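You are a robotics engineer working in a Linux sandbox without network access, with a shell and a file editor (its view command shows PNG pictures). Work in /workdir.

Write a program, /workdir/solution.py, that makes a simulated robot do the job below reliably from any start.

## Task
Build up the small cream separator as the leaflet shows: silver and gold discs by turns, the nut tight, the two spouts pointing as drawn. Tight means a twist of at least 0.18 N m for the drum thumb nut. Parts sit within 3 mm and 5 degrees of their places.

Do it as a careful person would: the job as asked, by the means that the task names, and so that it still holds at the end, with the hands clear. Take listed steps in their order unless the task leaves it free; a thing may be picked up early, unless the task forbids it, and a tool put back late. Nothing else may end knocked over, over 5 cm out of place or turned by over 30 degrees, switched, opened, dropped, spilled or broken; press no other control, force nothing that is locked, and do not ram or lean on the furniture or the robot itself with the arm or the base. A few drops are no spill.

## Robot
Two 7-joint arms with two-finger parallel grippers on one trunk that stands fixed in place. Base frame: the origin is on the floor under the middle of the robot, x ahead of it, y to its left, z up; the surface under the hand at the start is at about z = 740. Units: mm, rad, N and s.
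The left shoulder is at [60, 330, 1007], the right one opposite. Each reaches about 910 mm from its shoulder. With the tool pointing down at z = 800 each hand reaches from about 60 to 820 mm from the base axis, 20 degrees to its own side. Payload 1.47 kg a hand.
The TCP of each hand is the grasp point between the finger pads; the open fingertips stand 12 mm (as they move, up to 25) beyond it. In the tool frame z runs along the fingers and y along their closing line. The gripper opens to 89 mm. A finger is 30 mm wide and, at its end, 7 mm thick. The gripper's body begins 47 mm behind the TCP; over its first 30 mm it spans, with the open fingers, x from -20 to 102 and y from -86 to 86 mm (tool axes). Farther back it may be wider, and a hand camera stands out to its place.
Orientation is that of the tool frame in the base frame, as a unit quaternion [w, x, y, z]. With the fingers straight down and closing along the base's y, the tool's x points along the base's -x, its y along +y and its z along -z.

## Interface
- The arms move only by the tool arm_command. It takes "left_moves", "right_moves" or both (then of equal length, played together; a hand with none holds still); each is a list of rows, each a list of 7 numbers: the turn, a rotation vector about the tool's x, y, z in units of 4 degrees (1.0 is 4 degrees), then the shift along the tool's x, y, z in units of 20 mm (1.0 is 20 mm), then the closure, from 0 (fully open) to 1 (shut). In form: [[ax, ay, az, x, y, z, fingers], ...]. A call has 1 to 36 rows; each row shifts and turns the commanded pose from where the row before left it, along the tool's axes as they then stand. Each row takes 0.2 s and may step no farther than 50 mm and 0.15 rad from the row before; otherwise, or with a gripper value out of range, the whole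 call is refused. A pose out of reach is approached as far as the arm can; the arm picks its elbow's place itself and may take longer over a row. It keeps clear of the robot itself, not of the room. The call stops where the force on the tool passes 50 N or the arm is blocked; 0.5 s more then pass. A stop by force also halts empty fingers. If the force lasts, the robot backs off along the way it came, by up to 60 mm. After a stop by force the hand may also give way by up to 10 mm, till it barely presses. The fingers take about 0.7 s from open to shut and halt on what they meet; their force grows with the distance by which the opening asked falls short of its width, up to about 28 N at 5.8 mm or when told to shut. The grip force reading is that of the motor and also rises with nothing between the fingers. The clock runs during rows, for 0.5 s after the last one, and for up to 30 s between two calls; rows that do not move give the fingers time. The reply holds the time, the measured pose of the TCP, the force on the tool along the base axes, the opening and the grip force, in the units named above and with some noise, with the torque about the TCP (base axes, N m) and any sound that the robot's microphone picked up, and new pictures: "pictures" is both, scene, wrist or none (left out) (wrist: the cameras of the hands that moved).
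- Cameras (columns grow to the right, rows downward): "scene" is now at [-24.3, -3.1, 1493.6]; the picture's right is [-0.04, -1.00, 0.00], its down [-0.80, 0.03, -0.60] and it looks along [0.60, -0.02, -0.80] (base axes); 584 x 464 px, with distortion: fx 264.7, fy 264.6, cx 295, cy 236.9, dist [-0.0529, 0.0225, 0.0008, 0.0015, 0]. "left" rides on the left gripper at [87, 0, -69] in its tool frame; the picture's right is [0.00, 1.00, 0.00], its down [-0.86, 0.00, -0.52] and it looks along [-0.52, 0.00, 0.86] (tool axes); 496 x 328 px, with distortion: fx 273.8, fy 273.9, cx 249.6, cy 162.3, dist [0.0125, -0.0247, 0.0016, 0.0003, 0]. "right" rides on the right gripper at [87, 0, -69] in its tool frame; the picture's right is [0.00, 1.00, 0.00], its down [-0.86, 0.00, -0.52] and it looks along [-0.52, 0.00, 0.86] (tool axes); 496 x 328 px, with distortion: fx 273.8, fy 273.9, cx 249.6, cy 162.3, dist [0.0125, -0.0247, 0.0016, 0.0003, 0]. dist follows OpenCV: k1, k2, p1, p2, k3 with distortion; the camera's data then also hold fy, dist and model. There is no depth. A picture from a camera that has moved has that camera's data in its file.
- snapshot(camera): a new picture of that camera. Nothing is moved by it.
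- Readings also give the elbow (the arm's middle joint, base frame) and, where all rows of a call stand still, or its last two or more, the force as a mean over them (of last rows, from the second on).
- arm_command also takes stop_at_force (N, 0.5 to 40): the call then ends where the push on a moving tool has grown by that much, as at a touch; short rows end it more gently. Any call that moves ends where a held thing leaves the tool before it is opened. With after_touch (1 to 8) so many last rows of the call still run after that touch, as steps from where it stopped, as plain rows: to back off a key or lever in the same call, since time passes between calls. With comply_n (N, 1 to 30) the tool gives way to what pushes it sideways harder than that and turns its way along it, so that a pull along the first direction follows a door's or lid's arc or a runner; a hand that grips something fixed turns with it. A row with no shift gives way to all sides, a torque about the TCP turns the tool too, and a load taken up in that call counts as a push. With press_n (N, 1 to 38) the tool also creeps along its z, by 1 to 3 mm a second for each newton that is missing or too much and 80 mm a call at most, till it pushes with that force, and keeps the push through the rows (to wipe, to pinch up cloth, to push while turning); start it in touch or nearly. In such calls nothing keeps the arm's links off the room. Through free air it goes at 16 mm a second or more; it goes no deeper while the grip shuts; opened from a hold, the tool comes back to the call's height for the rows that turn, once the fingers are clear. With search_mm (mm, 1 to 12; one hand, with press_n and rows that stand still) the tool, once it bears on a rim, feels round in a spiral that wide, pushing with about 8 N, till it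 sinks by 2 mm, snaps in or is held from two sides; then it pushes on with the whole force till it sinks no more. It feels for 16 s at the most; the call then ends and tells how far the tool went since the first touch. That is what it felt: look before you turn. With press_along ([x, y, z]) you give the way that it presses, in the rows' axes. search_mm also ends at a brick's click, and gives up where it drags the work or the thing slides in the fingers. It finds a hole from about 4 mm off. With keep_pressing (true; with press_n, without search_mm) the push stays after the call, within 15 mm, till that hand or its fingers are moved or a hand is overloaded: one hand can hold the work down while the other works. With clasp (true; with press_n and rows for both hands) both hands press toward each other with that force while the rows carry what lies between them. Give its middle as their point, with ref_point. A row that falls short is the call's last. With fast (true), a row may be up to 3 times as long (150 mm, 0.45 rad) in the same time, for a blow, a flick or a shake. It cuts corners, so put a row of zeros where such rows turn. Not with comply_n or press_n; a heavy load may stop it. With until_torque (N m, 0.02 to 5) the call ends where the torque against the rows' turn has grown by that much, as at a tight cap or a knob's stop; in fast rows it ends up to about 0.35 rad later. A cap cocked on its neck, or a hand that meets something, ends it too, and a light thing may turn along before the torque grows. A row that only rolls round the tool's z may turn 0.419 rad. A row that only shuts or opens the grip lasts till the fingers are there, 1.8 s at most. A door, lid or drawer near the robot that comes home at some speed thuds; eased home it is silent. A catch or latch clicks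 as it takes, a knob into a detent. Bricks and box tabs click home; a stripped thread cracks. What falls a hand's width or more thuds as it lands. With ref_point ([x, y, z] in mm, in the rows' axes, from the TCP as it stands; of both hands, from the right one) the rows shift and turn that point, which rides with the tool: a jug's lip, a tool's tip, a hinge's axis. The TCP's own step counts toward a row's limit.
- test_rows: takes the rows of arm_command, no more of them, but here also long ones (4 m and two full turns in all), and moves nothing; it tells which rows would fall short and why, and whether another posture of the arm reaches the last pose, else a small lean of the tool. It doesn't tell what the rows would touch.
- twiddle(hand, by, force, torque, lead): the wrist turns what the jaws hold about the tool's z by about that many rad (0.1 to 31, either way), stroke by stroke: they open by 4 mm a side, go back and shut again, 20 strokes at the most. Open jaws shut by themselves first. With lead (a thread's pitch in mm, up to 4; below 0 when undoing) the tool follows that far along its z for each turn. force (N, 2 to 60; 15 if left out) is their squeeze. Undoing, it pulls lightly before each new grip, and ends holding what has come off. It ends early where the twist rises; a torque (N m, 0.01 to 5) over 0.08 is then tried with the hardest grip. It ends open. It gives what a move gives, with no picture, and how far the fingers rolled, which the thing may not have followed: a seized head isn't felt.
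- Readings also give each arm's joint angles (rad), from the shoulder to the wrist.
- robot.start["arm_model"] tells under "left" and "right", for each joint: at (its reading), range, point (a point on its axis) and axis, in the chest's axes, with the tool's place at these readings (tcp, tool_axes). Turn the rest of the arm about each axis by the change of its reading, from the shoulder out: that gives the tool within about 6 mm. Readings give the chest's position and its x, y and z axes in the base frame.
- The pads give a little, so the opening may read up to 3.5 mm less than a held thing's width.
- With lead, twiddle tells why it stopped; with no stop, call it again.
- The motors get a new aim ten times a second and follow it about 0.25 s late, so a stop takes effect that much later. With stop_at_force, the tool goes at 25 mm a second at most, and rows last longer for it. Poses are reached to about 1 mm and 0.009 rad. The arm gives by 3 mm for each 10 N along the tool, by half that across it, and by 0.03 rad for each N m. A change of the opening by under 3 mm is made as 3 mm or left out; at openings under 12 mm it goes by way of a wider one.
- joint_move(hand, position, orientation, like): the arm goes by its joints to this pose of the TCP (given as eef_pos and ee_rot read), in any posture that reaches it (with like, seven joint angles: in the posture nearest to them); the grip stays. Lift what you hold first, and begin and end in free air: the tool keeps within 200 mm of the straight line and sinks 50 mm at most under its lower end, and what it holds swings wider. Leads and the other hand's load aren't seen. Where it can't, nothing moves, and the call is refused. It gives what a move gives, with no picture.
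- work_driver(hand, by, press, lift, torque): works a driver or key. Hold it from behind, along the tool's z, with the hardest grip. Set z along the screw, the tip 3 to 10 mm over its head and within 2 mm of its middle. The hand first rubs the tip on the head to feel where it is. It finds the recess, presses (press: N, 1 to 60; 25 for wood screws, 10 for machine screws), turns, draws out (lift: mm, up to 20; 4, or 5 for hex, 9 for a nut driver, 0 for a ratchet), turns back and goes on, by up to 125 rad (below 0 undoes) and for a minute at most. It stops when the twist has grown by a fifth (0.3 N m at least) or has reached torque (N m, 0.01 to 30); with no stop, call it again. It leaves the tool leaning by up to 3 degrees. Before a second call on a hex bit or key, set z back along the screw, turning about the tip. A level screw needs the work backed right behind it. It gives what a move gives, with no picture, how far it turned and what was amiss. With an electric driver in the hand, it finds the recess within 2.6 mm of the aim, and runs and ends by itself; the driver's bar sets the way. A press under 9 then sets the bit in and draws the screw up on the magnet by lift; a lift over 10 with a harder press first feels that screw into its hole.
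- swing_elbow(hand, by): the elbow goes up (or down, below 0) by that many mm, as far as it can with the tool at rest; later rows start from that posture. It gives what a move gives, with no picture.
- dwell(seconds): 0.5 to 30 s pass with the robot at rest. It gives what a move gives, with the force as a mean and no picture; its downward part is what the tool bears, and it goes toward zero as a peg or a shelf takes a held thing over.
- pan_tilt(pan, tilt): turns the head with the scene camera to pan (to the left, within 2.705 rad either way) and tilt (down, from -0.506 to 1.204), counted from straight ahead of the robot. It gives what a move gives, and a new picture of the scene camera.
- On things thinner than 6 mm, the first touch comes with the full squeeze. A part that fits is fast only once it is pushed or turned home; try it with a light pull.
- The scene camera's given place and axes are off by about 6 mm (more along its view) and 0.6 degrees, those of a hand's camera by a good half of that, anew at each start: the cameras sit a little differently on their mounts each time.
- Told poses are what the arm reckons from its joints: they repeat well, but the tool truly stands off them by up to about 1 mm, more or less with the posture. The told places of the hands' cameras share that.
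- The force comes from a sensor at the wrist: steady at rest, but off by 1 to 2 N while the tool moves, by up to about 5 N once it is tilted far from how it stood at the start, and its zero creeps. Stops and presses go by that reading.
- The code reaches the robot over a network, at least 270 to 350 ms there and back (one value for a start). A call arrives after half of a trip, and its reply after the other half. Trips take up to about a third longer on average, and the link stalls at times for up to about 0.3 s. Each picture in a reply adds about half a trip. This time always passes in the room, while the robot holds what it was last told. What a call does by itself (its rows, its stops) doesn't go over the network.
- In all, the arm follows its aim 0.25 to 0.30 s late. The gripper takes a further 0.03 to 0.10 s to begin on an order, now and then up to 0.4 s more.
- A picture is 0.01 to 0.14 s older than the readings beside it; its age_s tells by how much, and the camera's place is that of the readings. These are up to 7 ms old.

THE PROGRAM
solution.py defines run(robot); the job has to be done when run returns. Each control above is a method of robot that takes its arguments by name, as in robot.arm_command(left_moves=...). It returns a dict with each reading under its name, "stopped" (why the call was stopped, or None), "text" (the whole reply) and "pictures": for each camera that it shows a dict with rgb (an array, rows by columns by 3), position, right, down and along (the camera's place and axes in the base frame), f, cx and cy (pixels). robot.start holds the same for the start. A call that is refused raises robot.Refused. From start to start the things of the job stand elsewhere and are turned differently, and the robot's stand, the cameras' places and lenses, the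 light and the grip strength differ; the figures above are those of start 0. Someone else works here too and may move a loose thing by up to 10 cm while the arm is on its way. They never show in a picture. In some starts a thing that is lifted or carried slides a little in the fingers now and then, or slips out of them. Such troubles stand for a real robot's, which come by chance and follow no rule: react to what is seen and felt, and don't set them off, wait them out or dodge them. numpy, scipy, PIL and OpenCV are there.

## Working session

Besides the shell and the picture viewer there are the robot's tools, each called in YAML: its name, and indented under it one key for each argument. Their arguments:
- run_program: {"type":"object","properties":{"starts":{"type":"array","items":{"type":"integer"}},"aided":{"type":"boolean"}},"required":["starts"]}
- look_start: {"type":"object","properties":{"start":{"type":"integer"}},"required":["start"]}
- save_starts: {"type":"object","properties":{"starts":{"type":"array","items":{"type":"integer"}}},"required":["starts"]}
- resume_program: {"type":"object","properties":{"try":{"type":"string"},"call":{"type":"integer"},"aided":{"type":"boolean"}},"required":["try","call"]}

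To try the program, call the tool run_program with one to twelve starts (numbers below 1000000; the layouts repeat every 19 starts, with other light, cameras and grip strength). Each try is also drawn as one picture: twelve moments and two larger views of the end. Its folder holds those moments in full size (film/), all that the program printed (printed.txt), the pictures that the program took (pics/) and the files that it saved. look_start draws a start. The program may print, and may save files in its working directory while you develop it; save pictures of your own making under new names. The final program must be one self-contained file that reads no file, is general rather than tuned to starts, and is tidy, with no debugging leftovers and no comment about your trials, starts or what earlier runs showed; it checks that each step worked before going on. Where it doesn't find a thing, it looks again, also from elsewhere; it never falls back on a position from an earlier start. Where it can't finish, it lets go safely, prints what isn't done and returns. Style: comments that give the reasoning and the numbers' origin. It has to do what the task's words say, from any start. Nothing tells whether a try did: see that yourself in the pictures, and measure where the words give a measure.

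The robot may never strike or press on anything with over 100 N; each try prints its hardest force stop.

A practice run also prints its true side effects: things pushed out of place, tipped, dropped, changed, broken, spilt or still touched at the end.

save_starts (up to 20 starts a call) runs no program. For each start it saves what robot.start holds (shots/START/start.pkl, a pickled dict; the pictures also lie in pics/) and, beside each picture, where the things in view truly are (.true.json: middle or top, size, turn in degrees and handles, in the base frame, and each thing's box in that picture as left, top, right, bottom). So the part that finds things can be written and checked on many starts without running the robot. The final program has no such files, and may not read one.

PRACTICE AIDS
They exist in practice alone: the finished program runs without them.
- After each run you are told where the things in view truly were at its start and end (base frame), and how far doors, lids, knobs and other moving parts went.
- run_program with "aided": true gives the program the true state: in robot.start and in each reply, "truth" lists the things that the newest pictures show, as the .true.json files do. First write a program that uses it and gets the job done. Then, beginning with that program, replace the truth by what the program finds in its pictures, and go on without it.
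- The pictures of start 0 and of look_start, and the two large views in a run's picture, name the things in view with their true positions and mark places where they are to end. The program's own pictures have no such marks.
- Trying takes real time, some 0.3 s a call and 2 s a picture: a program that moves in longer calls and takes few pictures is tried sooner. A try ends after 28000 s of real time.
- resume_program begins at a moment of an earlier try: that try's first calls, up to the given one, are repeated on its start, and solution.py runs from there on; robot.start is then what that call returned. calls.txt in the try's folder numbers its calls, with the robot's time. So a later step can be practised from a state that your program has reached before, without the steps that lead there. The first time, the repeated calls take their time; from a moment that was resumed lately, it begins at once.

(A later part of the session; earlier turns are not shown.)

```bash
cd /workdir/dev; ls; wc -l p*.py; cat build.sh; cat p0_head.py
```

```text
bak
bak2
bd.py
bd2.py
build.py
build.sh
c1.py
c2.py
c3.py
c4.py
cal1.py
cal2.py
ck.py
ck2.py
ck3.py
col1.py
core.py
det1.py
det2.py
det3.py
drops.py
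dry.py
dry2.py
e1.py
e2.py
e3.py
e4.py
e5.py
e6.py
e7.py
ed.py
f1.py
fall.py
fin.py
fit.py
fl.py
g1.py
g2.pkl
g2.py
g3.py
gd.py
geo.py
h1.py
h2.py
hook.py
inh.py
jt.py
kin.py
leaf.py
leaf2.py
leaf3.py
lg.py
lib0.py
marks.py
mounts.pkl
old_p4.txt
p0_head.py
p1_vision.py
p2_motion.py
p3_room.py
p4_look.py
p5_job.py
plate.py
prof.py
r1.py
r2.py
r3.py
rz.py
rz2.py
sheet.py
sl2.py
slides.py
sm.sh
t1.py
t2.py
t3.py
tr.py
tro.py
tro2.py
tt.py
u1.py
u2.py
u3.py
why.py
x1.txt
x2.txt
    63 p0_head.py
   669 p1_vision.py
   210 p2_motion.py
   325 p3_room.py
   265 p4_look.py
   472 p5_job.py
    14 plate.py
     6 prof.py
  2024 total
#!/bin/sh
cd /workdir/dev; python3 build.py "$@"
from itertools import product

import cv2
import numpy as np
from scipy import ndimage
from scipy.spatial.transform import Rotation

TABLE = 740.0
UP = np.array([0.0, 0.0, 1.0])


class Trouble(Exception):
    """A step did not work."""


def wrap(angle, period=360.0):
    return (angle + period / 2) % period - period / 2


def toward(angle):
    """The level unit vector at this compass angle (degrees from +x to +y)."""
    angle = np.radians(angle)
    return np.stack([np.cos(angle), np.sin(angle), 0 * angle], -1)


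def turned(points, angles):
    """These points turned about the vertical by each of the angles: one row of points for each."""
    x, y, z = np.asarray(points, float).T[..., None]
    return x * toward(angles)[:, None] + y * toward(angles + 90)[:, None] + z * UP


def bearing(vector):
    return np.degrees(np.arctan2(vector[..., 1], vector[..., 0]))


def unit(vector):
    return vector / np.maximum(np.linalg.norm(vector, axis=-1, keepdims=True), 1e-9)


def tool_axes(pose):
    """Tool axes as columns, for poses (x, y, z, heading, lean, roll).

    At zero angles the fingers point down and the camera side faces +x. A lean
    swings the fingers toward the camera side, about their closing line, so the
    pads stay upright; the heading then turns all of it about the vertical.
    """
    angles = np.asarray(pose, float)[..., 3:] * [1, -1, 1]
    return Rotation.from_euler("ZYX", angles, degrees=True).as_matrix() * [1, -1, -1]


def pose_of(point, axes, near):
    """The pose with these tool axes, its heading within half a turn of `near`."""
    heading, lean, roll = Rotation.from_matrix(axes * [1, -1, -1]).as_euler("ZYX", degrees=True)
    return np.r_[point, near + wrap(heading - near), -lean, roll]


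def raised(pose, by):
    return pose + [0, 0, by, 0, 0, 0]


def finger_reach(gap):
    """How far the fingertips stand beyond the TCP: they swing on 52 mm links."""
    return np.sqrt(52.0 ** 2 - (gap / 2 - 10) ** 2) - 26.7
```

```bash
cd /workdir/dev; cat p5_job.py
```

```text
# 0.18 N m is asked; the rest allows for the wrist sensor's error.
TIGHT = 0.26
# The drum's square socket can turn this far (degrees) each way on the spindle.
SOCKET_PLAY = 8.0


def lies_over(body):
    """Whether a part is tipped too far for its usual grip. A disc is that already when its rim is off the floor."""
    return body.tip_angle() > (5 if grip_for(body) is FLAT_GRIP else 20)


def easiest(plans):
    return min((transfer for plan in plans for transfer in plan), key=lambda transfer: transfer.cost, default=None)


class Job(Lookout):
    """Builds the separator, one checked step after the other."""

    def __init__(self, robot):
        super().__init__(robot)
        self.bearer = None
        self.nut_tight = self.slid_up = False

    def target(self, hand, kind, seat):
        stand = self.room.stack[0]
        yaw = stand.yaw + TROUGHS.get(kind, 0) if kind in PERIODS else None
        return Body(kind, self.centres.get(hand, stand.foot) + seat * UP, yaw=yaw)

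    def plan_to_stand(self, body, seat, least):
        """A disc is let go on the stem, just before the fingertips (7 mm below it) meet the stand or the disc under it."""
        target = self.target(None, body.kind, max(seat + 6, 120) if GRIPS[body.kind] is DISC_GRIP else seat)
        top = max(part.at(part.shape.height)[2] for part in self.room.stack)
        return easiest(plan_transfer(self.room, hand, body, target, max(top + 22 - target.foot[2], 30),
                                     body.kind == "nut", least) for hand in self.hands)

    def plan_to_table(self, body, seat, least):
        """A transfer to a free place from which the part can then be taken to the stand. A disc needs an empty peg."""
        index, room = self.room.loose.index(body), 30 + (125 if body.kind in TROUGHS else body.shape.radius)
        places = self.room.free_pegs() if body.kind in ON_PEGS else self.room.free_places(body, self.ground, room)
        for place in places[:30]:
            transfer = easiest(plan_transfer(self.room, hand, body, Body(body.kind, place), 45, False, least)
                               for hand in self.hands)
            if transfer:
                yaw = None if body.yaw is None else body.yaw + transfer.place[3] - transfer.pick[3]
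                self.room.loose[index] = Body(body.kind, place, yaw=yaw)
                onward = self.plan_to_stand(self.room.loose[index], seat, 5.0)
                self.room.loose[index] = body
                if onward:
                    return transfer
        return None

    def plan_upright(self, body, least):
        """A way to stand a fallen part up, at one of the nearest free places that lie well apart."""
        places = []
        for place in self.room.free_places(body, self.ground, body.shape.radius + 40):
            if len(places) < 16 and all(np.linalg.norm(place - other) > 70 for other in places):
                places.append(place)
        if not places or body.kind not in PINCHES:
            return None
        return easiest(plan_righting(self.room, hand, body, places, least) for hand in self.hands)

    def plan(self, kind, seat):
        """The next transfer for this step. The hand's balls are a few mm oversize, which a last try makes use of."""
        bodies = [body for body in self.room.loose if body.kind == kind]
        if not bodies:
            raise Trouble(f"the {NAMES[kind]} was not found")
        # A part that has fallen is seen to first, while it is fresh in mind where it lies.
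        fallen = [body for body in bodies if lies_over(body)]
        if kind == "base" and not fallen and bodies[0].yaw is None:
            self.read_socket(bodies[0])
        for least in (1.0, -6.0):
            if fallen and (transfer := self.plan_upright(fallen[0], least)):
                return transfer
            for planner in (self.plan_to_stand, self.plan_to_table):
                transfers = [transfer for body in bodies if body not in fallen and (transfer := planner(body, seat, least))]
                if transfers:
                    return min(transfers, key=lambda transfer: transfer.cost)
        # It may be no such part at all, so the next search passes it over.
        self.lose(bodies[0])
        self.fallen.add(kind)
        self.doubted = [bodies[0].middle()]
        raise Trouble(f"no hand can take the {NAMES[kind]}")

    def grasp(self, transfer):
        """Look at the part from just above, come down round it and shut the fingers. False if it has to be tried anew."""
        hand, body, grip = transfer.hand, transfer.body, transfer.grip
        dbg("=====", body.kind, hand.name, transfer.pick, transfer.place, transfer.cost)
        if hand.wound_up():
            dbg("unwind", np.degrees(hand.read("joint angles")), hand.read("elbow"))
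            self.park(hand)
        TAG[0] = "look"
        hand.opening = grip.opening
        view = self.go(hand, raised(transfer.pick, LOOK_RISE))
        planned, seen = body.foot.copy(), self.confirm(view, body)
        self.check_neighbours(view, body)
        self.follow_trough(view, seen)
        if isinstance(grip, Pinch):
            body.foot += (seen.middle() - body.middle()) * [1, 1, 0]
            pose, axis = transfer.pick.copy(), UP
            pose[:3] += body.foot - planned
        else:
            body.foot, body.axes, body.yaw = np.r_[seen.foot[:2], planned[2]], seen.axes, seen.yaw
            axis = seen.axes[:, 2]
            tip = Rotation.align_vectors([axis], [UP])[0].as_matrix()
            pose = pose_of(body.foot + tip @ (transfer.pick[:3] - planned), tip @ tool_axes(transfer.pick), transfer.pick[3])
        TAG[0] = "down"
        hand.must_move(pose + np.r_[(LOOK_RISE - 10) * axis, 0, 0, 0], settle=0)
        if not hand.move(pose, step=4, stop_at_force=7, pictures="wrist") and hand.aim[2] > pose[2] + 3:
            self.lose(body)
            raise Trouble(f"the fingers met something over the {NAMES[body.kind]}")
        if grip is FLAT_GRIP:
            # Feel for the table, and bear on it with about 4 N so that both fingertips lie on it.
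            hand.move(raised(pose, -8), step=1, stop_at_force=4)
            hand.move(raised(hand.aim, -2), step=1, pictures="wrist")
            dbg("touch", hand.aim[2] - pose[2], hand.pose()[2] - pose[2], hand.read("wrist_force"))
        # In the hand's shade colours fade, so only the edges tell whether the part is still there.
        view, blockers = hand.view(), self.neighbours(body)
        merit = locate(view, body, grid(3, 1), STANDING, blockers).merit
        dbg("down", merit, visible_outline(view, body, blockers)[3])
        if merit < 0.3 < visible_outline(view, body, blockers)[3]:
            self.lose(body)
            raise Trouble(f"the {NAMES[body.kind]} has gone from under the hand")
        # The full squeeze comes at 6 mm under the width; asking for less would only shoot a slipping part away.
        TAG[0] = "shut"
        hand.set_opening(grip.width - 8, pictures="wrist")
        dbg("gap", hand.gap(), hand.read("finger_force"), hand.read("wrist_force"))
        view = hand.view()
        if grip is FLAT_GRIP and not self.comes_up(hand, pose):
            return False
        if abs(hand.gap() - grip.width) > (2.5 if grip.aside else 4.5):
            self.lose(body)
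            raise Trouble(f"the {NAMES[body.kind]} is not between the fingers")
        # The part's height is still known here, so this picture tells its swell and where it sits in the hand.
        seen = locate(view, body, grid(5, 1), (1, 1, 0.02, FIXED, FIXED, 0.3), blockers)
        dbg("shut", seen.foot - body.foot, seen.merit, seen.swell)
        if body.kind in TROUGHS:
            # The wall has flats; settling on one, the pads swing the spout about themselves by up to 4 degrees.
            seen.yaw += wrap(bearing(seen.foot - view.tool[:3]) - bearing(body.foot - view.tool[:3]))
        hand.hold(seen if seen.merit > 0.45 and isinstance(grip, Grip) else body, view.tool)
        hand.load.merit = max(seen.merit, 0.5)
        hand.transfer, transfer.pick = transfer, pose
        self.room.loose.remove(body)
        return True

    def comes_up(self, hand, pose):
        """Whether a flat disc follows the fingers by 10 mm; if not, they let go.

        Its rim is 1.5 mm high and has twelve flats, which can't be seen. It holds
        only across them (54.1 mm), not across the corners (56 mm). Fingers that
        slide up the cone mostly turn it onto its flats; if not, they were at a corner.
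        """
        gap = hand.gap()
        if 53 < gap < 54.6 and hand.move(raised(pose, 10), step=1.5) and hand.gap() > 53:
            return True
        self.slid_up = gap < 54.6 and not self.slid_up
        self.room.rim_turn += 0 if self.slid_up else 6 if 54.6 < gap < 55.35 else 15
        dbg("stays down", self.room.rim_turn)
        self.release(hand)
        return False

    @staticmethod
    def follow_trough(view, body):
        """Update a spout's direction if the picture shows its trough plainly."""
        yaw = trough_direction(view, body) if body.kind in TROUGHS else None
        if yaw is not None: dbg("  trough", wrap(yaw - body.yaw))
        if yaw is not None and abs(wrap(yaw - body.yaw)) < 20:
            body.yaw = yaw

    def check_load(self, hand):
        """Find the held part anew in the hand's picture, judging by how well it matched when it was taken.

        A change under 1.4 mm and 2 degrees, or one that matches hardly better, is taken for noise.
        """
        name, view = NAMES[hand.load.kind], hand.view()
        if not hand.holding():
            raise Trouble(f"the {name} slipped out of the fingers")
        expected, axes = hand.carried(view.tool), tool_axes(view.tool)
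        pivot = (view.tool[:3] + (finger_reach(hand.gap()) - 6) * axes[:, 2] - expected.foot) @ expected.axes[:, 2]
        seen, usual, expected.merit = None, hand.load.merit, match(view, expected)
        # A slide along the line of sight hardly shows, so a far fit has to be clearly better than the near one.
        for reach, swing in ((1.5, 0), (10, 0), (10, 6), (10, -6), (10, 12), (10, -12), (10, 20), (10, -20)):
            guess = expected.shifted(np.r_[0, 0, 0, np.radians(swing) * axes[:, 1] @ expected.axes[:, :2]], pivot)
            shifts = grid(reach, min(reach / 3, 1)) @ axes[:, [0, 2, 1]].T
            found = locate(view, guess, shifts, (1, 1, 1, 0.04, 0.04, FIXED), pivot=pivot)
            seen = found if seen is None or found.merit > seen.merit + 0.08 else seen
            if seen.merit > 0.8 * usual:
                break
        slide, tipped = np.linalg.norm(seen.foot - expected.foot), np.linalg.norm(seen.axes[:, 2] - expected.axes[:, 2])
        dbg("held", (seen.foot - expected.foot) @ axes, "tip", np.degrees(tipped), seen.merit, expected.merit, usual, hand.gap())
        if seen.merit < 0.45 * usual:
            raise Trouble(f"the {name} has shifted in the fingers")
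        moved = seen.merit > max(0.6 * usual, expected.merit + 0.15) and (slide > 1.4 or np.degrees(tipped) > 2)
        body = seen if moved else expected
        self.follow_trough(view, body)
        hand.hold(body, view.tool)
        hand.load.merit = usual

    @staticmethod
    def placing(hand, target, heading):
        """The tool pose, near this heading, that stands the held part upright at the target."""
        if target.yaw is not None:
            heading += wrap(target.yaw - hand.load.yaw - heading, PERIODS[target.kind])
        pose = np.r_[0, 0, 0, heading, hand.aim[4:]]
        upright = Rotation.align_vectors([UP], [hand.carried(pose).axes[:, 2]])[0].as_matrix()
        pose = pose_of(pose[:3], upright @ tool_axes(pose), heading)
        pose[:3] = target.foot - hand.carried(pose).foot
        return pose

    @staticmethod
    def lower(hand, pose, beyond):
        """Go straight down to `beyond` mm under a pose, or until the part rests. Returns how far short of it that was.

        A stop comes 0.25 s late, which at 7.5 mm a second adds about 6 N.
        """
        if hand.aim[2] > pose[2] + 16 and not hand.move(np.r_[hand.aim[:2], pose[2] + 15, hand.aim[3:]],
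                                                        step=2.5, stop_at_force=4, settle=0):
            return hand.aim[2] - pose[2]
        hand.move(np.r_[hand.aim[:2], pose[2] - beyond, hand.aim[3:]], step=1.5, stop_at_force=4)
        return hand.pose()[2] - pose[2]

    def set_down(self, hand, target, heading, lift):
        """Bring the held part over the target and lower it; if it lands on a rim, look again and feel for the way in."""
        # The arm's height is good to 2 mm. A disc slides on by itself, and the nut waits on the thread's start.
        allowed = {"nut": 13.0, "silver": 12.0, "gold": 12.0}.get(target.kind, 3.5)
        beyond = 0 if GRIPS[target.kind] is DISC_GRIP else 4
        TAG[0] = "hover"
        self.go(hand, raised(self.placing(hand, target, heading), lift))
        for attempt in range(3):
            self.check_load(hand)
            TAG[0] = "place"
            hand.must_move(raised(self.placing(hand, target, heading), lift - 14), step=7, pictures="wrist")
            self.check_load(hand)
            pose = self.placing(hand, target, heading)
            hand.must_move(raised(pose, lift - 16))
            short = self.lower(hand, pose, beyond)
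            dbg("placed", short, hand.read("wrist_force"), hand.gap())
            if short > allowed and attempt > 0 and hand.holding():
                down = -tool_axes(hand.aim)[2]
                hand.command(np.array([hand.aim] * 3), press_n=8, search_mm=4, press_along=down.tolist())
                if target.shape.radius > 50 and hand.aim[2] < pose[2] + allowed:
                    # Each ring has 1.7 mm of play on the next, so the stack may have shifted; this brings it back.
                    hand.move(np.r_[pose[:2], hand.aim[2] + 1, pose[3:]], step=1, stop_at_force=12)
                short = self.lower(hand, pose, beyond)
                dbg("felt", short, hand.read("wrist_force"), hand.gap())
            if not hand.holding():
                raise Trouble(f"the {NAMES[target.kind]} slipped out of the fingers")
            if short <= allowed:
                return
            hand.must_move(np.r_[hand.aim[:2], pose[2] + lift, hand.aim[3:]], step=6, pictures="wrist")
        raise Trouble(f"the {NAMES[target.kind]} does not go down into its place")

    def lift(self, hand):
        TAG[0] = "lift"
        hand.must_move(raised(hand.aim, 30), step=10, pictures="wrist")
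        self.check_load(hand)

    @staticmethod
    def release(hand):
        """Open by 6 mm a side and rise until the fingertips are clear."""
        TAG[0] = "release"
        hand.load = None
        hand.set_opening(hand.gap() + 12)
        hand.move(raised(hand.aim, 40), step=10)

    def tighten(self, hand, target):
        """Run the nut down its 2 mm thread until the twist has twice risen to TIGHT with the nut on the hood."""
        TAG[0] = "nut"
        hand.load, grip, firm = None, GRIPS["nut"], 0
        for _ in range(10):
            reply = self.link.call("twiddle", hand=hand.name, by=10.0, force=15, torque=TIGHT, lead=2.0)
            hand.aim, hand.opening = hand.pose(), grip.width + 12
            view = hand.view()
            nut = locate(view, target, np.arange(-3.0, 14)[:, None] * UP, (0.3, 0.3, 3, 0.02, 0.02, 0.1))
            dbg("twiddle", reply["stopped"], reply["fingers rolled"], hand.aim, "nut", nut.foot - target.foot, nut.merit)
            if nut.merit < 0.5 or colouring(view, nut) < 0.5:
                raise Trouble("the nut has left the stem")
            resisted = "torque" in (reply["stopped"] or "")
            if resisted and nut.foot[2] > target.foot[2] + 4.5:
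                # A nut that binds this high has started askew: back it off by a turn.
                self.link.call("twiddle", hand=hand.name, by=-6.0, force=15, lead=-2.0)
                hand.aim, resisted = hand.pose(), False
            firm = firm + 1 if resisted else 0
            # The tool wanders by a few mm, so it is centred anew, high enough to follow 10 rad (3.2 mm) of thread.
            hand.must_move(grip.poses(target.foot + 2 * UP, hand.aim[3:4], 0, 0)[0], step=3)
            if firm == 2:
                # Tightening has driven the drum to the end of its play; bring it back square with the spindle.
                hand.set_opening(grip.width - 8)
                hand.move(hand.aim + [0, 0, 0, SOCKET_PLAY, 0, 0])
                self.nut_tight = True
                return
        raise Trouble("the nut does not come tight")

    def sits_right(self, view, target):
        """Whether a picture shows the part in its place, and the best fit of it there."""
        below = [body for body in self.room.stack if body is not target]
        rims = [body for body in below if body.shape.radius > 50]
        heights = np.arange(-12.0, 13)[:, None] * UP
        if target.shape.radius > 50:
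            guess = target
            seen = locate(view, guess, (grid(7, 1) + heights[:, None]).reshape(-1, 3), (1, 1, 2, 0.02, 0.02, 0.3))
        else:
            # A small part's size tells its distance poorly. Holding it to the axis of the rim round it does that.
            rim = Body(rims[-1].kind, np.r_[target.foot[:2], rims[-1].foot[2]])
            shift = locate(view, rim, grid(5, 1), STANDING, [target]).foot - rim.foot
            guess, play = target.shifted(np.r_[shift, 0, 0]), 0.3 if target.kind == "float" else 0.03
            stem = below[1:2] if target.kind in ON_PEGS else []
            seen = locate(view, guess, heights, (play, play, 3, 0.02, 0.02, 0.3), rims + stem)
        miss, shown = seen.foot - guess.foot, seen.merit > 0.55 and colouring(view, seen, rims) > 0.5
        if target.kind == "silver" and len(below) == 2:
            # The bare drum base has a silver cone of its own, so that has to match worse than the disc does.
            bare = Body("base", np.r_[guess.foot[:2], below[1].foot[2]])
            shown = shown and locate(view, bare, heights, (play, play, 3, 0.02, 0.02, 0.3), rims).merit < max(seen.merit, 0.7)
        dbg("check", target.kind, miss, "tip", seen.tip_angle(), seen.merit, colouring(view, seen, rims))
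        right = shown and np.hypot(*miss[:2]) < 3 and miss[2] < (3 if target.shape.radius > 50 else 4.5) and seen.tip_angle() < 3.5
        if target.kind in TROUGHS:
            seen.yaw = trough_direction(view, seen)
            dbg("  trough", seen.yaw)
            shown = shown and seen.yaw is not None
            right = right and shown and abs(wrap(seen.yaw - target.yaw)) < 3
        return right and (target.kind != "nut" or self.nut_tight), seen if shown else None

    def inspect(self, hand, kind, seat):
        """Whether the part sits in its place; it then joins the stack. Seen astray there, it is loose again."""
        TAG[0] = "check"
        target, astray = self.target(hand, kind, seat), []
        point = target.at(target.shape.height) + (45 * toward(target.yaw) if kind in TROUGHS else 0)
        # The fingers hide a trough from some sides.
        for swing in (0, 80, -80, 120, -120, 40, -40) if kind in TROUGHS else (0, 80, -80):
            self.room.stack.append(target)
            try:
                view = self.look_at(hand, point, 190, 31 if kind in TROUGHS else 0, swing)
            finally:
                self.room.stack.pop()
            right, seen = self.sits_right(view, target) if view else (False, None)
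            if right:
                self.room.stack.append(target)
                return True
            astray += [seen] if seen else []
        if astray:
            self.room.loose.append(max(astray, key=lambda body: body.merit))
        else:
            self.hints.append(target.foot)
            self.fallen.add(kind)
        return False

    def install(self, kind, seat):
        """One step of the leaflet. After a trouble it goes on from what it finds."""
        bearer, self.bearer = self.bearer, None
        # A part that was let go over the stand may have come to rest in its place.
        if bearer and kind in self.missing() and self.inspect(bearer, kind, seat):
            return
        for _ in range(12):
            self.search()
            transfer = self.plan(kind, seat)
            try:
                if not self.grasp(transfer):
                    continue
                if isinstance(transfer.grip, Pinch):
                    self.stand_up(transfer)
                elif self.room.off_axis(transfer.target.foot) > 20:
                    self.put_on_table(transfer)
                else:
                    self.put_on_stand(transfer, seat)
                    return
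            except Trouble:
                self.room.failed += [transfer.pick, transfer.place]
                raise
        raise Trouble(f"the {NAMES[kind]} does not come to stand where a hand can take it")

    def put_on_stand(self, transfer, seat):
        hand, kind = transfer.hand, transfer.body.kind
        target = self.target(hand, kind, transfer.target.foot[2] - self.room.stack[0].foot[2])
        threaded = kind == "nut" and self.room.off_axis(transfer.body.foot) < 4
        if not threaded:
            self.lift(hand)
        self.bearer, self.room.latest = hand, Body(kind, target.foot + 15 * UP, yaw=target.yaw)
        if not threaded:
            self.set_down(hand, target, transfer.place[3], transfer.lift)
        if kind == "nut":
            self.tighten(hand, target)
        self.release(hand)
        right, self.bearer = self.inspect(hand, kind, seat), None
        if not right:
            raise Trouble(f"the {NAMES[kind]} does not sit right")

    def put_on_table(self, transfer):
        hand, target = transfer.hand, transfer.target
        self.lift(hand)
        self.set_down(hand, target, transfer.place[3], transfer.lift)
        body = hand.carried(hand.pose())
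        self.room.loose.append(Body(body.kind, np.r_[body.foot[:2], target.foot[2]], yaw=body.yaw))
        self.release(hand)

    def stand_up(self, transfer):
        """Swing a pinched part over and lower it. Where it then comes to rest has to be seen."""
        hand, place, arc = transfer.hand, transfer.place, np.zeros((1, 6))
        body = hand.carried(place)
        if transfer.grip.rolls and ROLLED < body.tip_angle() < 100:
            # The middle swings round the edge that stands on the table, as far down as the hand may go.
            radius, height = transfer.grip.width / 2, body.at(transfer.grip.height)[2] - TABLE
            tips = np.linspace(np.radians(body.tip_angle()), np.arcsin(np.clip(height / radius, 0.6, 0.9)), 16)[:, None]
            arc = radius * (np.sin(tips) * UP - np.cos(tips) * toward(bearing(body.axes[:, 2])))
            arc = np.c_[arc, 0 * arc]
            place = np.r_[(place + arc[0] - arc[-1])[:2], place[2] + arc[0, 2] - height, place[3:]]
        TAG[0] = "swing"
        hand.must_move(raised(hand.aim, transfer.lift), step=10, pictures="wrist")
        self.go(hand, raised(place, transfer.lift))
        self.lower(hand, place, 3 * transfer.grip.rolls)
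        dbg("swung", hand.pose() - place, hand.gap(), body.tip_angle())
        if len(arc) > 1:
            # 3 mm lower, the edge bears on the table with some 10 N and does not slide.
            hand.move(*raised(hand.aim + arc - arc[0], -3), stop_at_force=28, pictures="wrist")
            dbg("rolled", hand.pose() - transfer.place, hand.gap(), hand.read("wrist_force"), np.degrees(tips[-1]))
        self.hints = [transfer.target.foot]
        self.fallen.add(body.kind)
        self.release(hand)

    def let_go(self, hand):
        """Put a held part back where it came from, or failing that straight down, and open the fingers."""
        if hand.holding():
            pose = hand.transfer.pick
            if not isinstance(hand.transfer.grip, Pinch):
                pose = self.placing(hand, Body(hand.load.kind, hand.transfer.body.foot), pose[3])
            try:
                self.go(hand, raised(pose, 45))
            except Trouble:
                pose = raised(hand.aim, TABLE + 4 - hand.carried(hand.aim).lowest())
            self.lower(hand, pose, 2)
        self.hints.append(hand.aim[:3])
        self.fallen.add(hand.load.kind)
        if self.room.off_axis(hand.aim) > 150:
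            self.bearer = None
        self.release(hand)

    def recover(self):
        """Empty the hands, and take both home into an easy posture."""
        TAG[0] = "recover"
        for hand in self.hands if self.room.stack else []:
            try:
                if hand.load:
                    self.let_go(hand)
                elif not hand.at_home():
                    self.release(hand)
                self.park(hand)
                hand.unwind()
            except Trouble as trouble:
                print(f"While clearing the hands: {trouble}.")

    def persist(self, action, *arguments):
        """Try an action until it works; whether it did."""
        for _ in range(TRIES):
            try:
                action(*arguments)
                return True
            except Trouble as trouble:
                dbg("TROUBLE", trouble)
                print(f"Trouble: {trouble}.")
                self.recover()
        return False


def run(robot):
    job = Job(robot)
    if job.persist(job.find_stand) and job.persist(job.survey):
        for kind, seat in STEPS:
            if not job.persist(job.install, kind, seat):
                break
        job.persist(lambda: [job.park(hand) for hand in job.hands])
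    left = job.wanted() if job.room.stack else [kind for kind, _ in STEPS]
    print("Not done: " + ", ".join(NAMES[kind] for kind in left) + "." if left else "The separator is built up.")
```

```bash
cd /workdir/dev; cat p4_look.py
```

```text
# From 450 mm a hand's camera takes in 800 by 540 mm, so these views cover all that the arms can reach.
SURVEY = {"left": [(400, 280), (760, 270)], "right": [(420, -150), (460, -520), (720, -470), (760, -120)]}
TRIES = 6


class Lookout:
    """Moves the hands about, and keeps track of where things are."""

    def __init__(self, robot):
        self.link = Link(robot)
        self.hands = [Hand(self.link, "left"), Hand(self.link, "right")]
        self.room = Room(self.hands)
        self.centres = {}
        self.hints, self.ground, self.doubted, self.fallen = [], [], [], set()

    def travel(self, hand, goal, **options):
        way = self.room.route(hand, hand.aim, goal, max(hand.gap(), hand.opening), hand.load)
        if way is None:
            raise Trouble(f"there is no free way for the {hand.name} hand")
        hand.must_move(*way, **options)

    def park(self, hand):
        try:
            if not hand.at_home():
                self.travel(hand, hand.home())
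        except Trouble:
            # Where rows fall short, the joints still find a way. It may dip by 50 mm, so the hand first rises.
            clear = self.room.cylinders()[:, 3].max() + 80
            for inward in (0, 80):
                if hand.aim[2] < clear:
                    hand.move(np.r_[(hand.aim[:3] - inward * toward(hand.outward(hand.aim)))[:2], clear + 20, hand.aim[3:]])
            if hand.aim[2] < clear or hand.load:
                raise
        if hand.wound_up() or not hand.at_home():
            hand.unwind()

    def go(self, hand, goal):
        """Move there past everything, once the other arm is out of the way, and take a picture."""
        self.park(self.hands[hand is self.hands[0]])
        if hand.load is None and hand.wound_up(160):
            self.park(hand)
        self.travel(hand, goal, pictures="wrist")
        return hand.view()

    def look_at(self, hand, point, distance, lean=31, swing=0):
        """A picture of a point from the clear pose nearest to the wanted one; None if the hand gets to no such pose.

        At a lean of 31 degrees the camera looks straight down.
        """
        choices = [(abs(tilt - lean) + 0.3 * abs(turn - swing) + 60 * abs(far - 1),
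                    hand.sighting(point, far * distance, hand.outward(point) + turn, tilt))
                   for tilt in (0, 10, 20, 31, 40, 50) for turn in range(-120, 121, 20) for far in (0.85, 1, 1.2)]
        poses = np.array([pose for _, pose in sorted(choices, key=lambda choice: choice[0])])
        poses = poses[hand.slack(poses) > 12]
        if len(poses):
            poses = poses[self.room.clearance(hand, poses, max(hand.gap(), hand.opening)) > 22]
        if not len(poses):
            return None
        eyes, points = poses[:, :3] + tool_axes(poses) @ CAMERA, np.tile(point, (len(poses), 1))
        hidden = np.any([body.hides(points, eyes) for body in self.room.stack + self.room.loose], 0)
        try:
            return self.go(hand, poses[hidden.argmin()])
        except Trouble as trouble:
            dbg("  no look:", trouble)
            self.park(hand)
            return None

    def nearest_hand(self, point):
        return min(self.hands, key=lambda hand: np.linalg.norm(point - hand.shoulder))

    def find_stand(self):
        """Clear the head camera's view, and find the stand and the leaflet with it."""
        for hand in self.hands:
            hand.unwind()
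        TAG[0] = "scene"
        stand = None
        for pan, tilt in ((-0.1, 0.92), (0.3, 0.85), (-0.5, 0.85), (0.0, 0.7), (0.1, 1.1)):
            view = View(self.link.call("pan_tilt", pan=pan, tilt=tilt)["pictures"]["scene"])
            stands = [body for body in detect(view, ["stand"]) if body.merit > 0.55]
            stand = stand or max(stands, key=lambda body: body.merit, default=None)
            self.room.leaflet = self.room.leaflet or find_leaflet(view)
            dbg("scene", stand and stand.foot, stand and stand.merit, self.room.leaflet)
            if stand and self.room.leaflet:
                self.room.stack = [stand]
                return
        raise Trouble("the stand and the leaflet were not found")

    def set_camera(self, hand):
        """Calibrate a hand's camera on the stand. Returns the views taken, the one from afar first."""
        TAG[0] = "cal"
        hand.opening = 0
        far = self.look_at(hand, self.room.stack[0].at(60), 400)
        if far is None:
            raise Trouble(f"the {hand.name} hand can't look at the stand")
        stand = Body("stand", locate(far, self.room.stack[0], grid(40, 1.5), STANDING).foot)
        views = [self.look_at(hand, stand.at(105), 180, lean, swing)
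                 for lean, swing in ((40, -60), (0, -80), (0, 0), (40, 0), (40, 60), (0, 80))]
        views = [view for view in views if view]
        mount, stand, quality = calibrate(views, stand) if len(views) > 3 else (None, None, 0)
        dbg("cal", hand.name, len(views), mount[:3], np.degrees(mount[3:]), stand.foot, quality)
        if quality < 0.55:
            raise Trouble(f"the {hand.name} camera could not be set by the stand")
        hand.mount = mount
        far.remount(mount)
        # Each arm keeps its own measure of the stand, which has that arm's errors in it.
        self.centres[hand] = self.room.stack[0].foot = stand.foot
        return [far, *views]

    def survey(self):
        """Calibrate both cameras, and find the crank and the parts."""
        wide, close = [], []
        for hand in self.hands[::-1]:
            views = self.set_camera(hand)
            close += views
            TAG[0] = "survey"
            wide += views[:1] + [self.look_at(hand, np.r_[spot, TABLE], 450) for spot in SURVEY[hand.name]]
        self.room.stack[0].yaw = crank_direction(close, self.room.stack[0])
        dbg("crank", self.room.stack[0].yaw)
        self.take_stock([view for view in wide if view])
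        self.search()

    def wanted(self):
        return [kind for kind, _ in STEPS[len(self.room.stack) - 1:]]

    def missing(self):
        kinds = self.wanted()
        for body in self.room.loose:
            kinds.remove(body.kind)
        return kinds

    def take_stock(self, views):
        """Add the missing parts that these pictures show: large ones first, and no two in one place."""
        found = []
        for view in views:
            for body in detect(view, [kind for kind in SHAPES if kind in set(self.missing()) - self.fallen]):
                if body.kind in TROUGHS:
                    body.yaw = trough_direction(view, body)
                if body.kind not in TROUGHS or body.yaw is not None:
                    found.append(body)
        for body in sorted(found, key=lambda body: (list(SHAPES).index(body.kind), -body.merit)):
            if (body.merit > 0.62 and body.kind in self.missing()
                    and not any(overlap(body, other) for other in self.room.loose + self.room.stack[:1])):
                self.room.loose.append(body)
                dbg("  stock", body.kind, np.round(body.foot), body.merit)
                self.ground.append(body.foot)
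                if body.foot[2] > TABLE + 10:
                    self.room.pegs = [peg for peg in self.room.pegs if np.linalg.norm(peg - body.foot) > 40] + [body.foot]

    def lose(self, body):
        """A part is not where it was; it will be looked for round that place first."""
        self.room.loose.remove(body)
        self.hints.append(body.foot)

    def measure(self, hand, view, guess, floor):
        """A part that lies anyhow near a guess, by this picture and two more from other sides; or None."""
        TAG[0] = "measure"
        swing = view.tool[3] - hand.outward(guess.middle())
        views = [self.look_at(hand, guess.middle(), 280, 0, wrap(swing + turn)) for turn in (120, -120)]
        views = [view] + [other for other in views if other]
        body = triangulate(views, guess, floor, self.neighbours(guess))
        dbg("  measure", body.kind, body.middle(), "tip", body.tip_angle(), "low", body.lowest() - TABLE, body.merit)
        if len(views) < 2 or body.merit < 0.55 or body.lowest() < TABLE - 6:
            return None
        if any(np.linalg.norm(body.middle() - other.middle()) < 12 for other in self.room.loose + self.room.stack
               if other.shape is body.shape):
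            return None
        if any(apart(body.middle()[None, None], 0, appendages(other)) < -2 for other in self.room.loose + self.room.stack
               if len(appendages(other))):
            return None
        rest = min((TABLE, BOARD, PEG_SHOULDER), key=lambda level: abs(level - body.lowest()))
        if abs(rest - body.lowest()) < 4:
            body = Body(body.kind, body.foot, np.eye(3) if body.tip_angle() < 5 else body.axes)
            body.foot[2] += rest - body.lowest()
        if body.kind in TROUGHS:
            yaws = [yaw for view in views if (yaw := trough_direction(view, body)) is not None]
            body.yaw = yaws[0] if yaws else None
        return None if body.kind in TROUGHS and body.yaw is None else body

    def may_lie_at(self, point, tried):
        return (self.room.off_leaflet(point) > 0 and min(np.linalg.norm(point - place) for place in self.ground) < 300
                and all(np.linalg.norm((point - place)[:2]) > 25 for place in tried))

    def find_fallen(self, hand, view, tried):
        """Add a missing part that this picture shows in any attitude, on the table or in the stand's cup."""
        for kind in sorted(set(self.missing()) & self.fallen):
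            known = self.room.stack + self.room.loose
            guesses = [(body, body.middle(), TABLE) for body in detect(view, [kind])
                       if not any(overlap(body, other) for other in known)]
            for floor in (TABLE, CUP):
                points = [point for point in strays(view, kind, known, floor)
                          if (floor == TABLE or self.room.off_axis(point) < 60) and self.may_lie_at(point, tried)]
                for point in points[:3]:
                    blockers = self.neighbours(Body(kind, point))
                    guesses += [(guess, point, floor) for guess in tumbled(view, kind, point, floor, blockers)[:1]]
            dbg("  strays", kind, [(np.round(p).tolist(), round(float(g.merit), 2)) for g, p, f in guesses])
            for guess, point, floor in sorted(guesses, key=lambda guess: -guess[0].merit)[:2]:
                if guess.merit > 0.5 and self.may_lie_at(point, tried):
                    tried.append(point)
                    body = self.measure(hand, view, guess, floor)
                    if body:
                        self.room.loose.append(body)
                        break

    def search(self):
        """Look until no part is missing: round the hinted places, then all over the table from new sides."""
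        spots = [np.r_[x, y, TABLE] for y in (300, 30, -240, -510) for x in (380, 700)]
        looks = [(np.r_[hint[:2], TABLE], swing) for swing in (0, 80, -80) for hint in self.hints]
        tried, self.doubted = self.doubted, []
        for point, swing in looks + [(spot, swing) for swing in (60, -60) for spot in spots]:
            if not self.missing():
                break
            TAG[0] = "search"
            dbg("search", self.missing(), point, swing)
            hand = self.nearest_hand(point)
            hand.opening = 0
            view = self.look_at(hand, point, 360, swing=swing)
            if view:
                self.take_stock([view])
                self.find_fallen(hand, view, tried)
        # What was not found standing may have fallen over.
        self.fallen.update(self.missing())
        self.hints = self.hints[-3:] if self.missing() else []

    def neighbours(self, body):
        return [other for other in self.room.loose + self.room.stack
                if other is not body and np.linalg.norm(other.foot[:2] - body.foot[:2]) < 220]

    def confirm(self, view, body):
        """The body as this close picture shows it, within 8 mm of where it was."""
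        blockers = self.neighbours(body)
        seen = locate(view, body, grid(8, 1), STANDING if body.tip_angle() < 1 else TIPPED, blockers,
                      pivot=body.shape.height / 2)
        dbg(TAG[0], body.kind, seen.foot - body.foot, seen.merit, colouring(view, seen, blockers))
        if seen.merit < 0.5 or colouring(view, seen, blockers) < 0.5:
            self.lose(body)
            raise Trouble(f"the {NAMES[body.kind]} is not where it was")
        return seen

    def check_neighbours(self, view, body):
        """Someone may have moved a part that this picture should show, perhaps into the hand's way."""
        for other in self.neighbours(body):
            blockers = self.neighbours(other)
            if other in self.room.loose and visible_outline(view, other, blockers)[3] > 0.7:
                seen = locate(view, other, grid(8, 1), STANDING, blockers, tries=2)
                if seen.merit < 0.7: dbg("  neighbour", other.kind, seen.merit, colouring(view, seen, blockers))
                if seen.merit < 0.4:
                    self.lose(other)
                    raise Trouble(f"the {NAMES[other.kind]} is not where it was")

    def read_socket(self, base):
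        """Look at the drum base from the side to learn how its socket is turned."""
        TAG[0] = "marks"
        for hand in sorted(self.hands, key=lambda hand: np.linalg.norm(base.foot - hand.shoulder)):
            for angle in (90, -90, 180, 0):
                view = self.look_at(hand, base.at(40) + 100 * toward(hand.outward(base.foot) + angle), 200, 20)
                if view is None or visible_outline(view, base, self.neighbours(base))[3] < 0.5:
                    continue
                yaw, plainness = socket_direction(view, self.confirm(view, base), self.neighbours(base))
                dbg("marks", yaw, plainness)
                if plainness > 0.09:
                    base.yaw = yaw
                    return
        raise Trouble("the drum base's marks were not seen")
```

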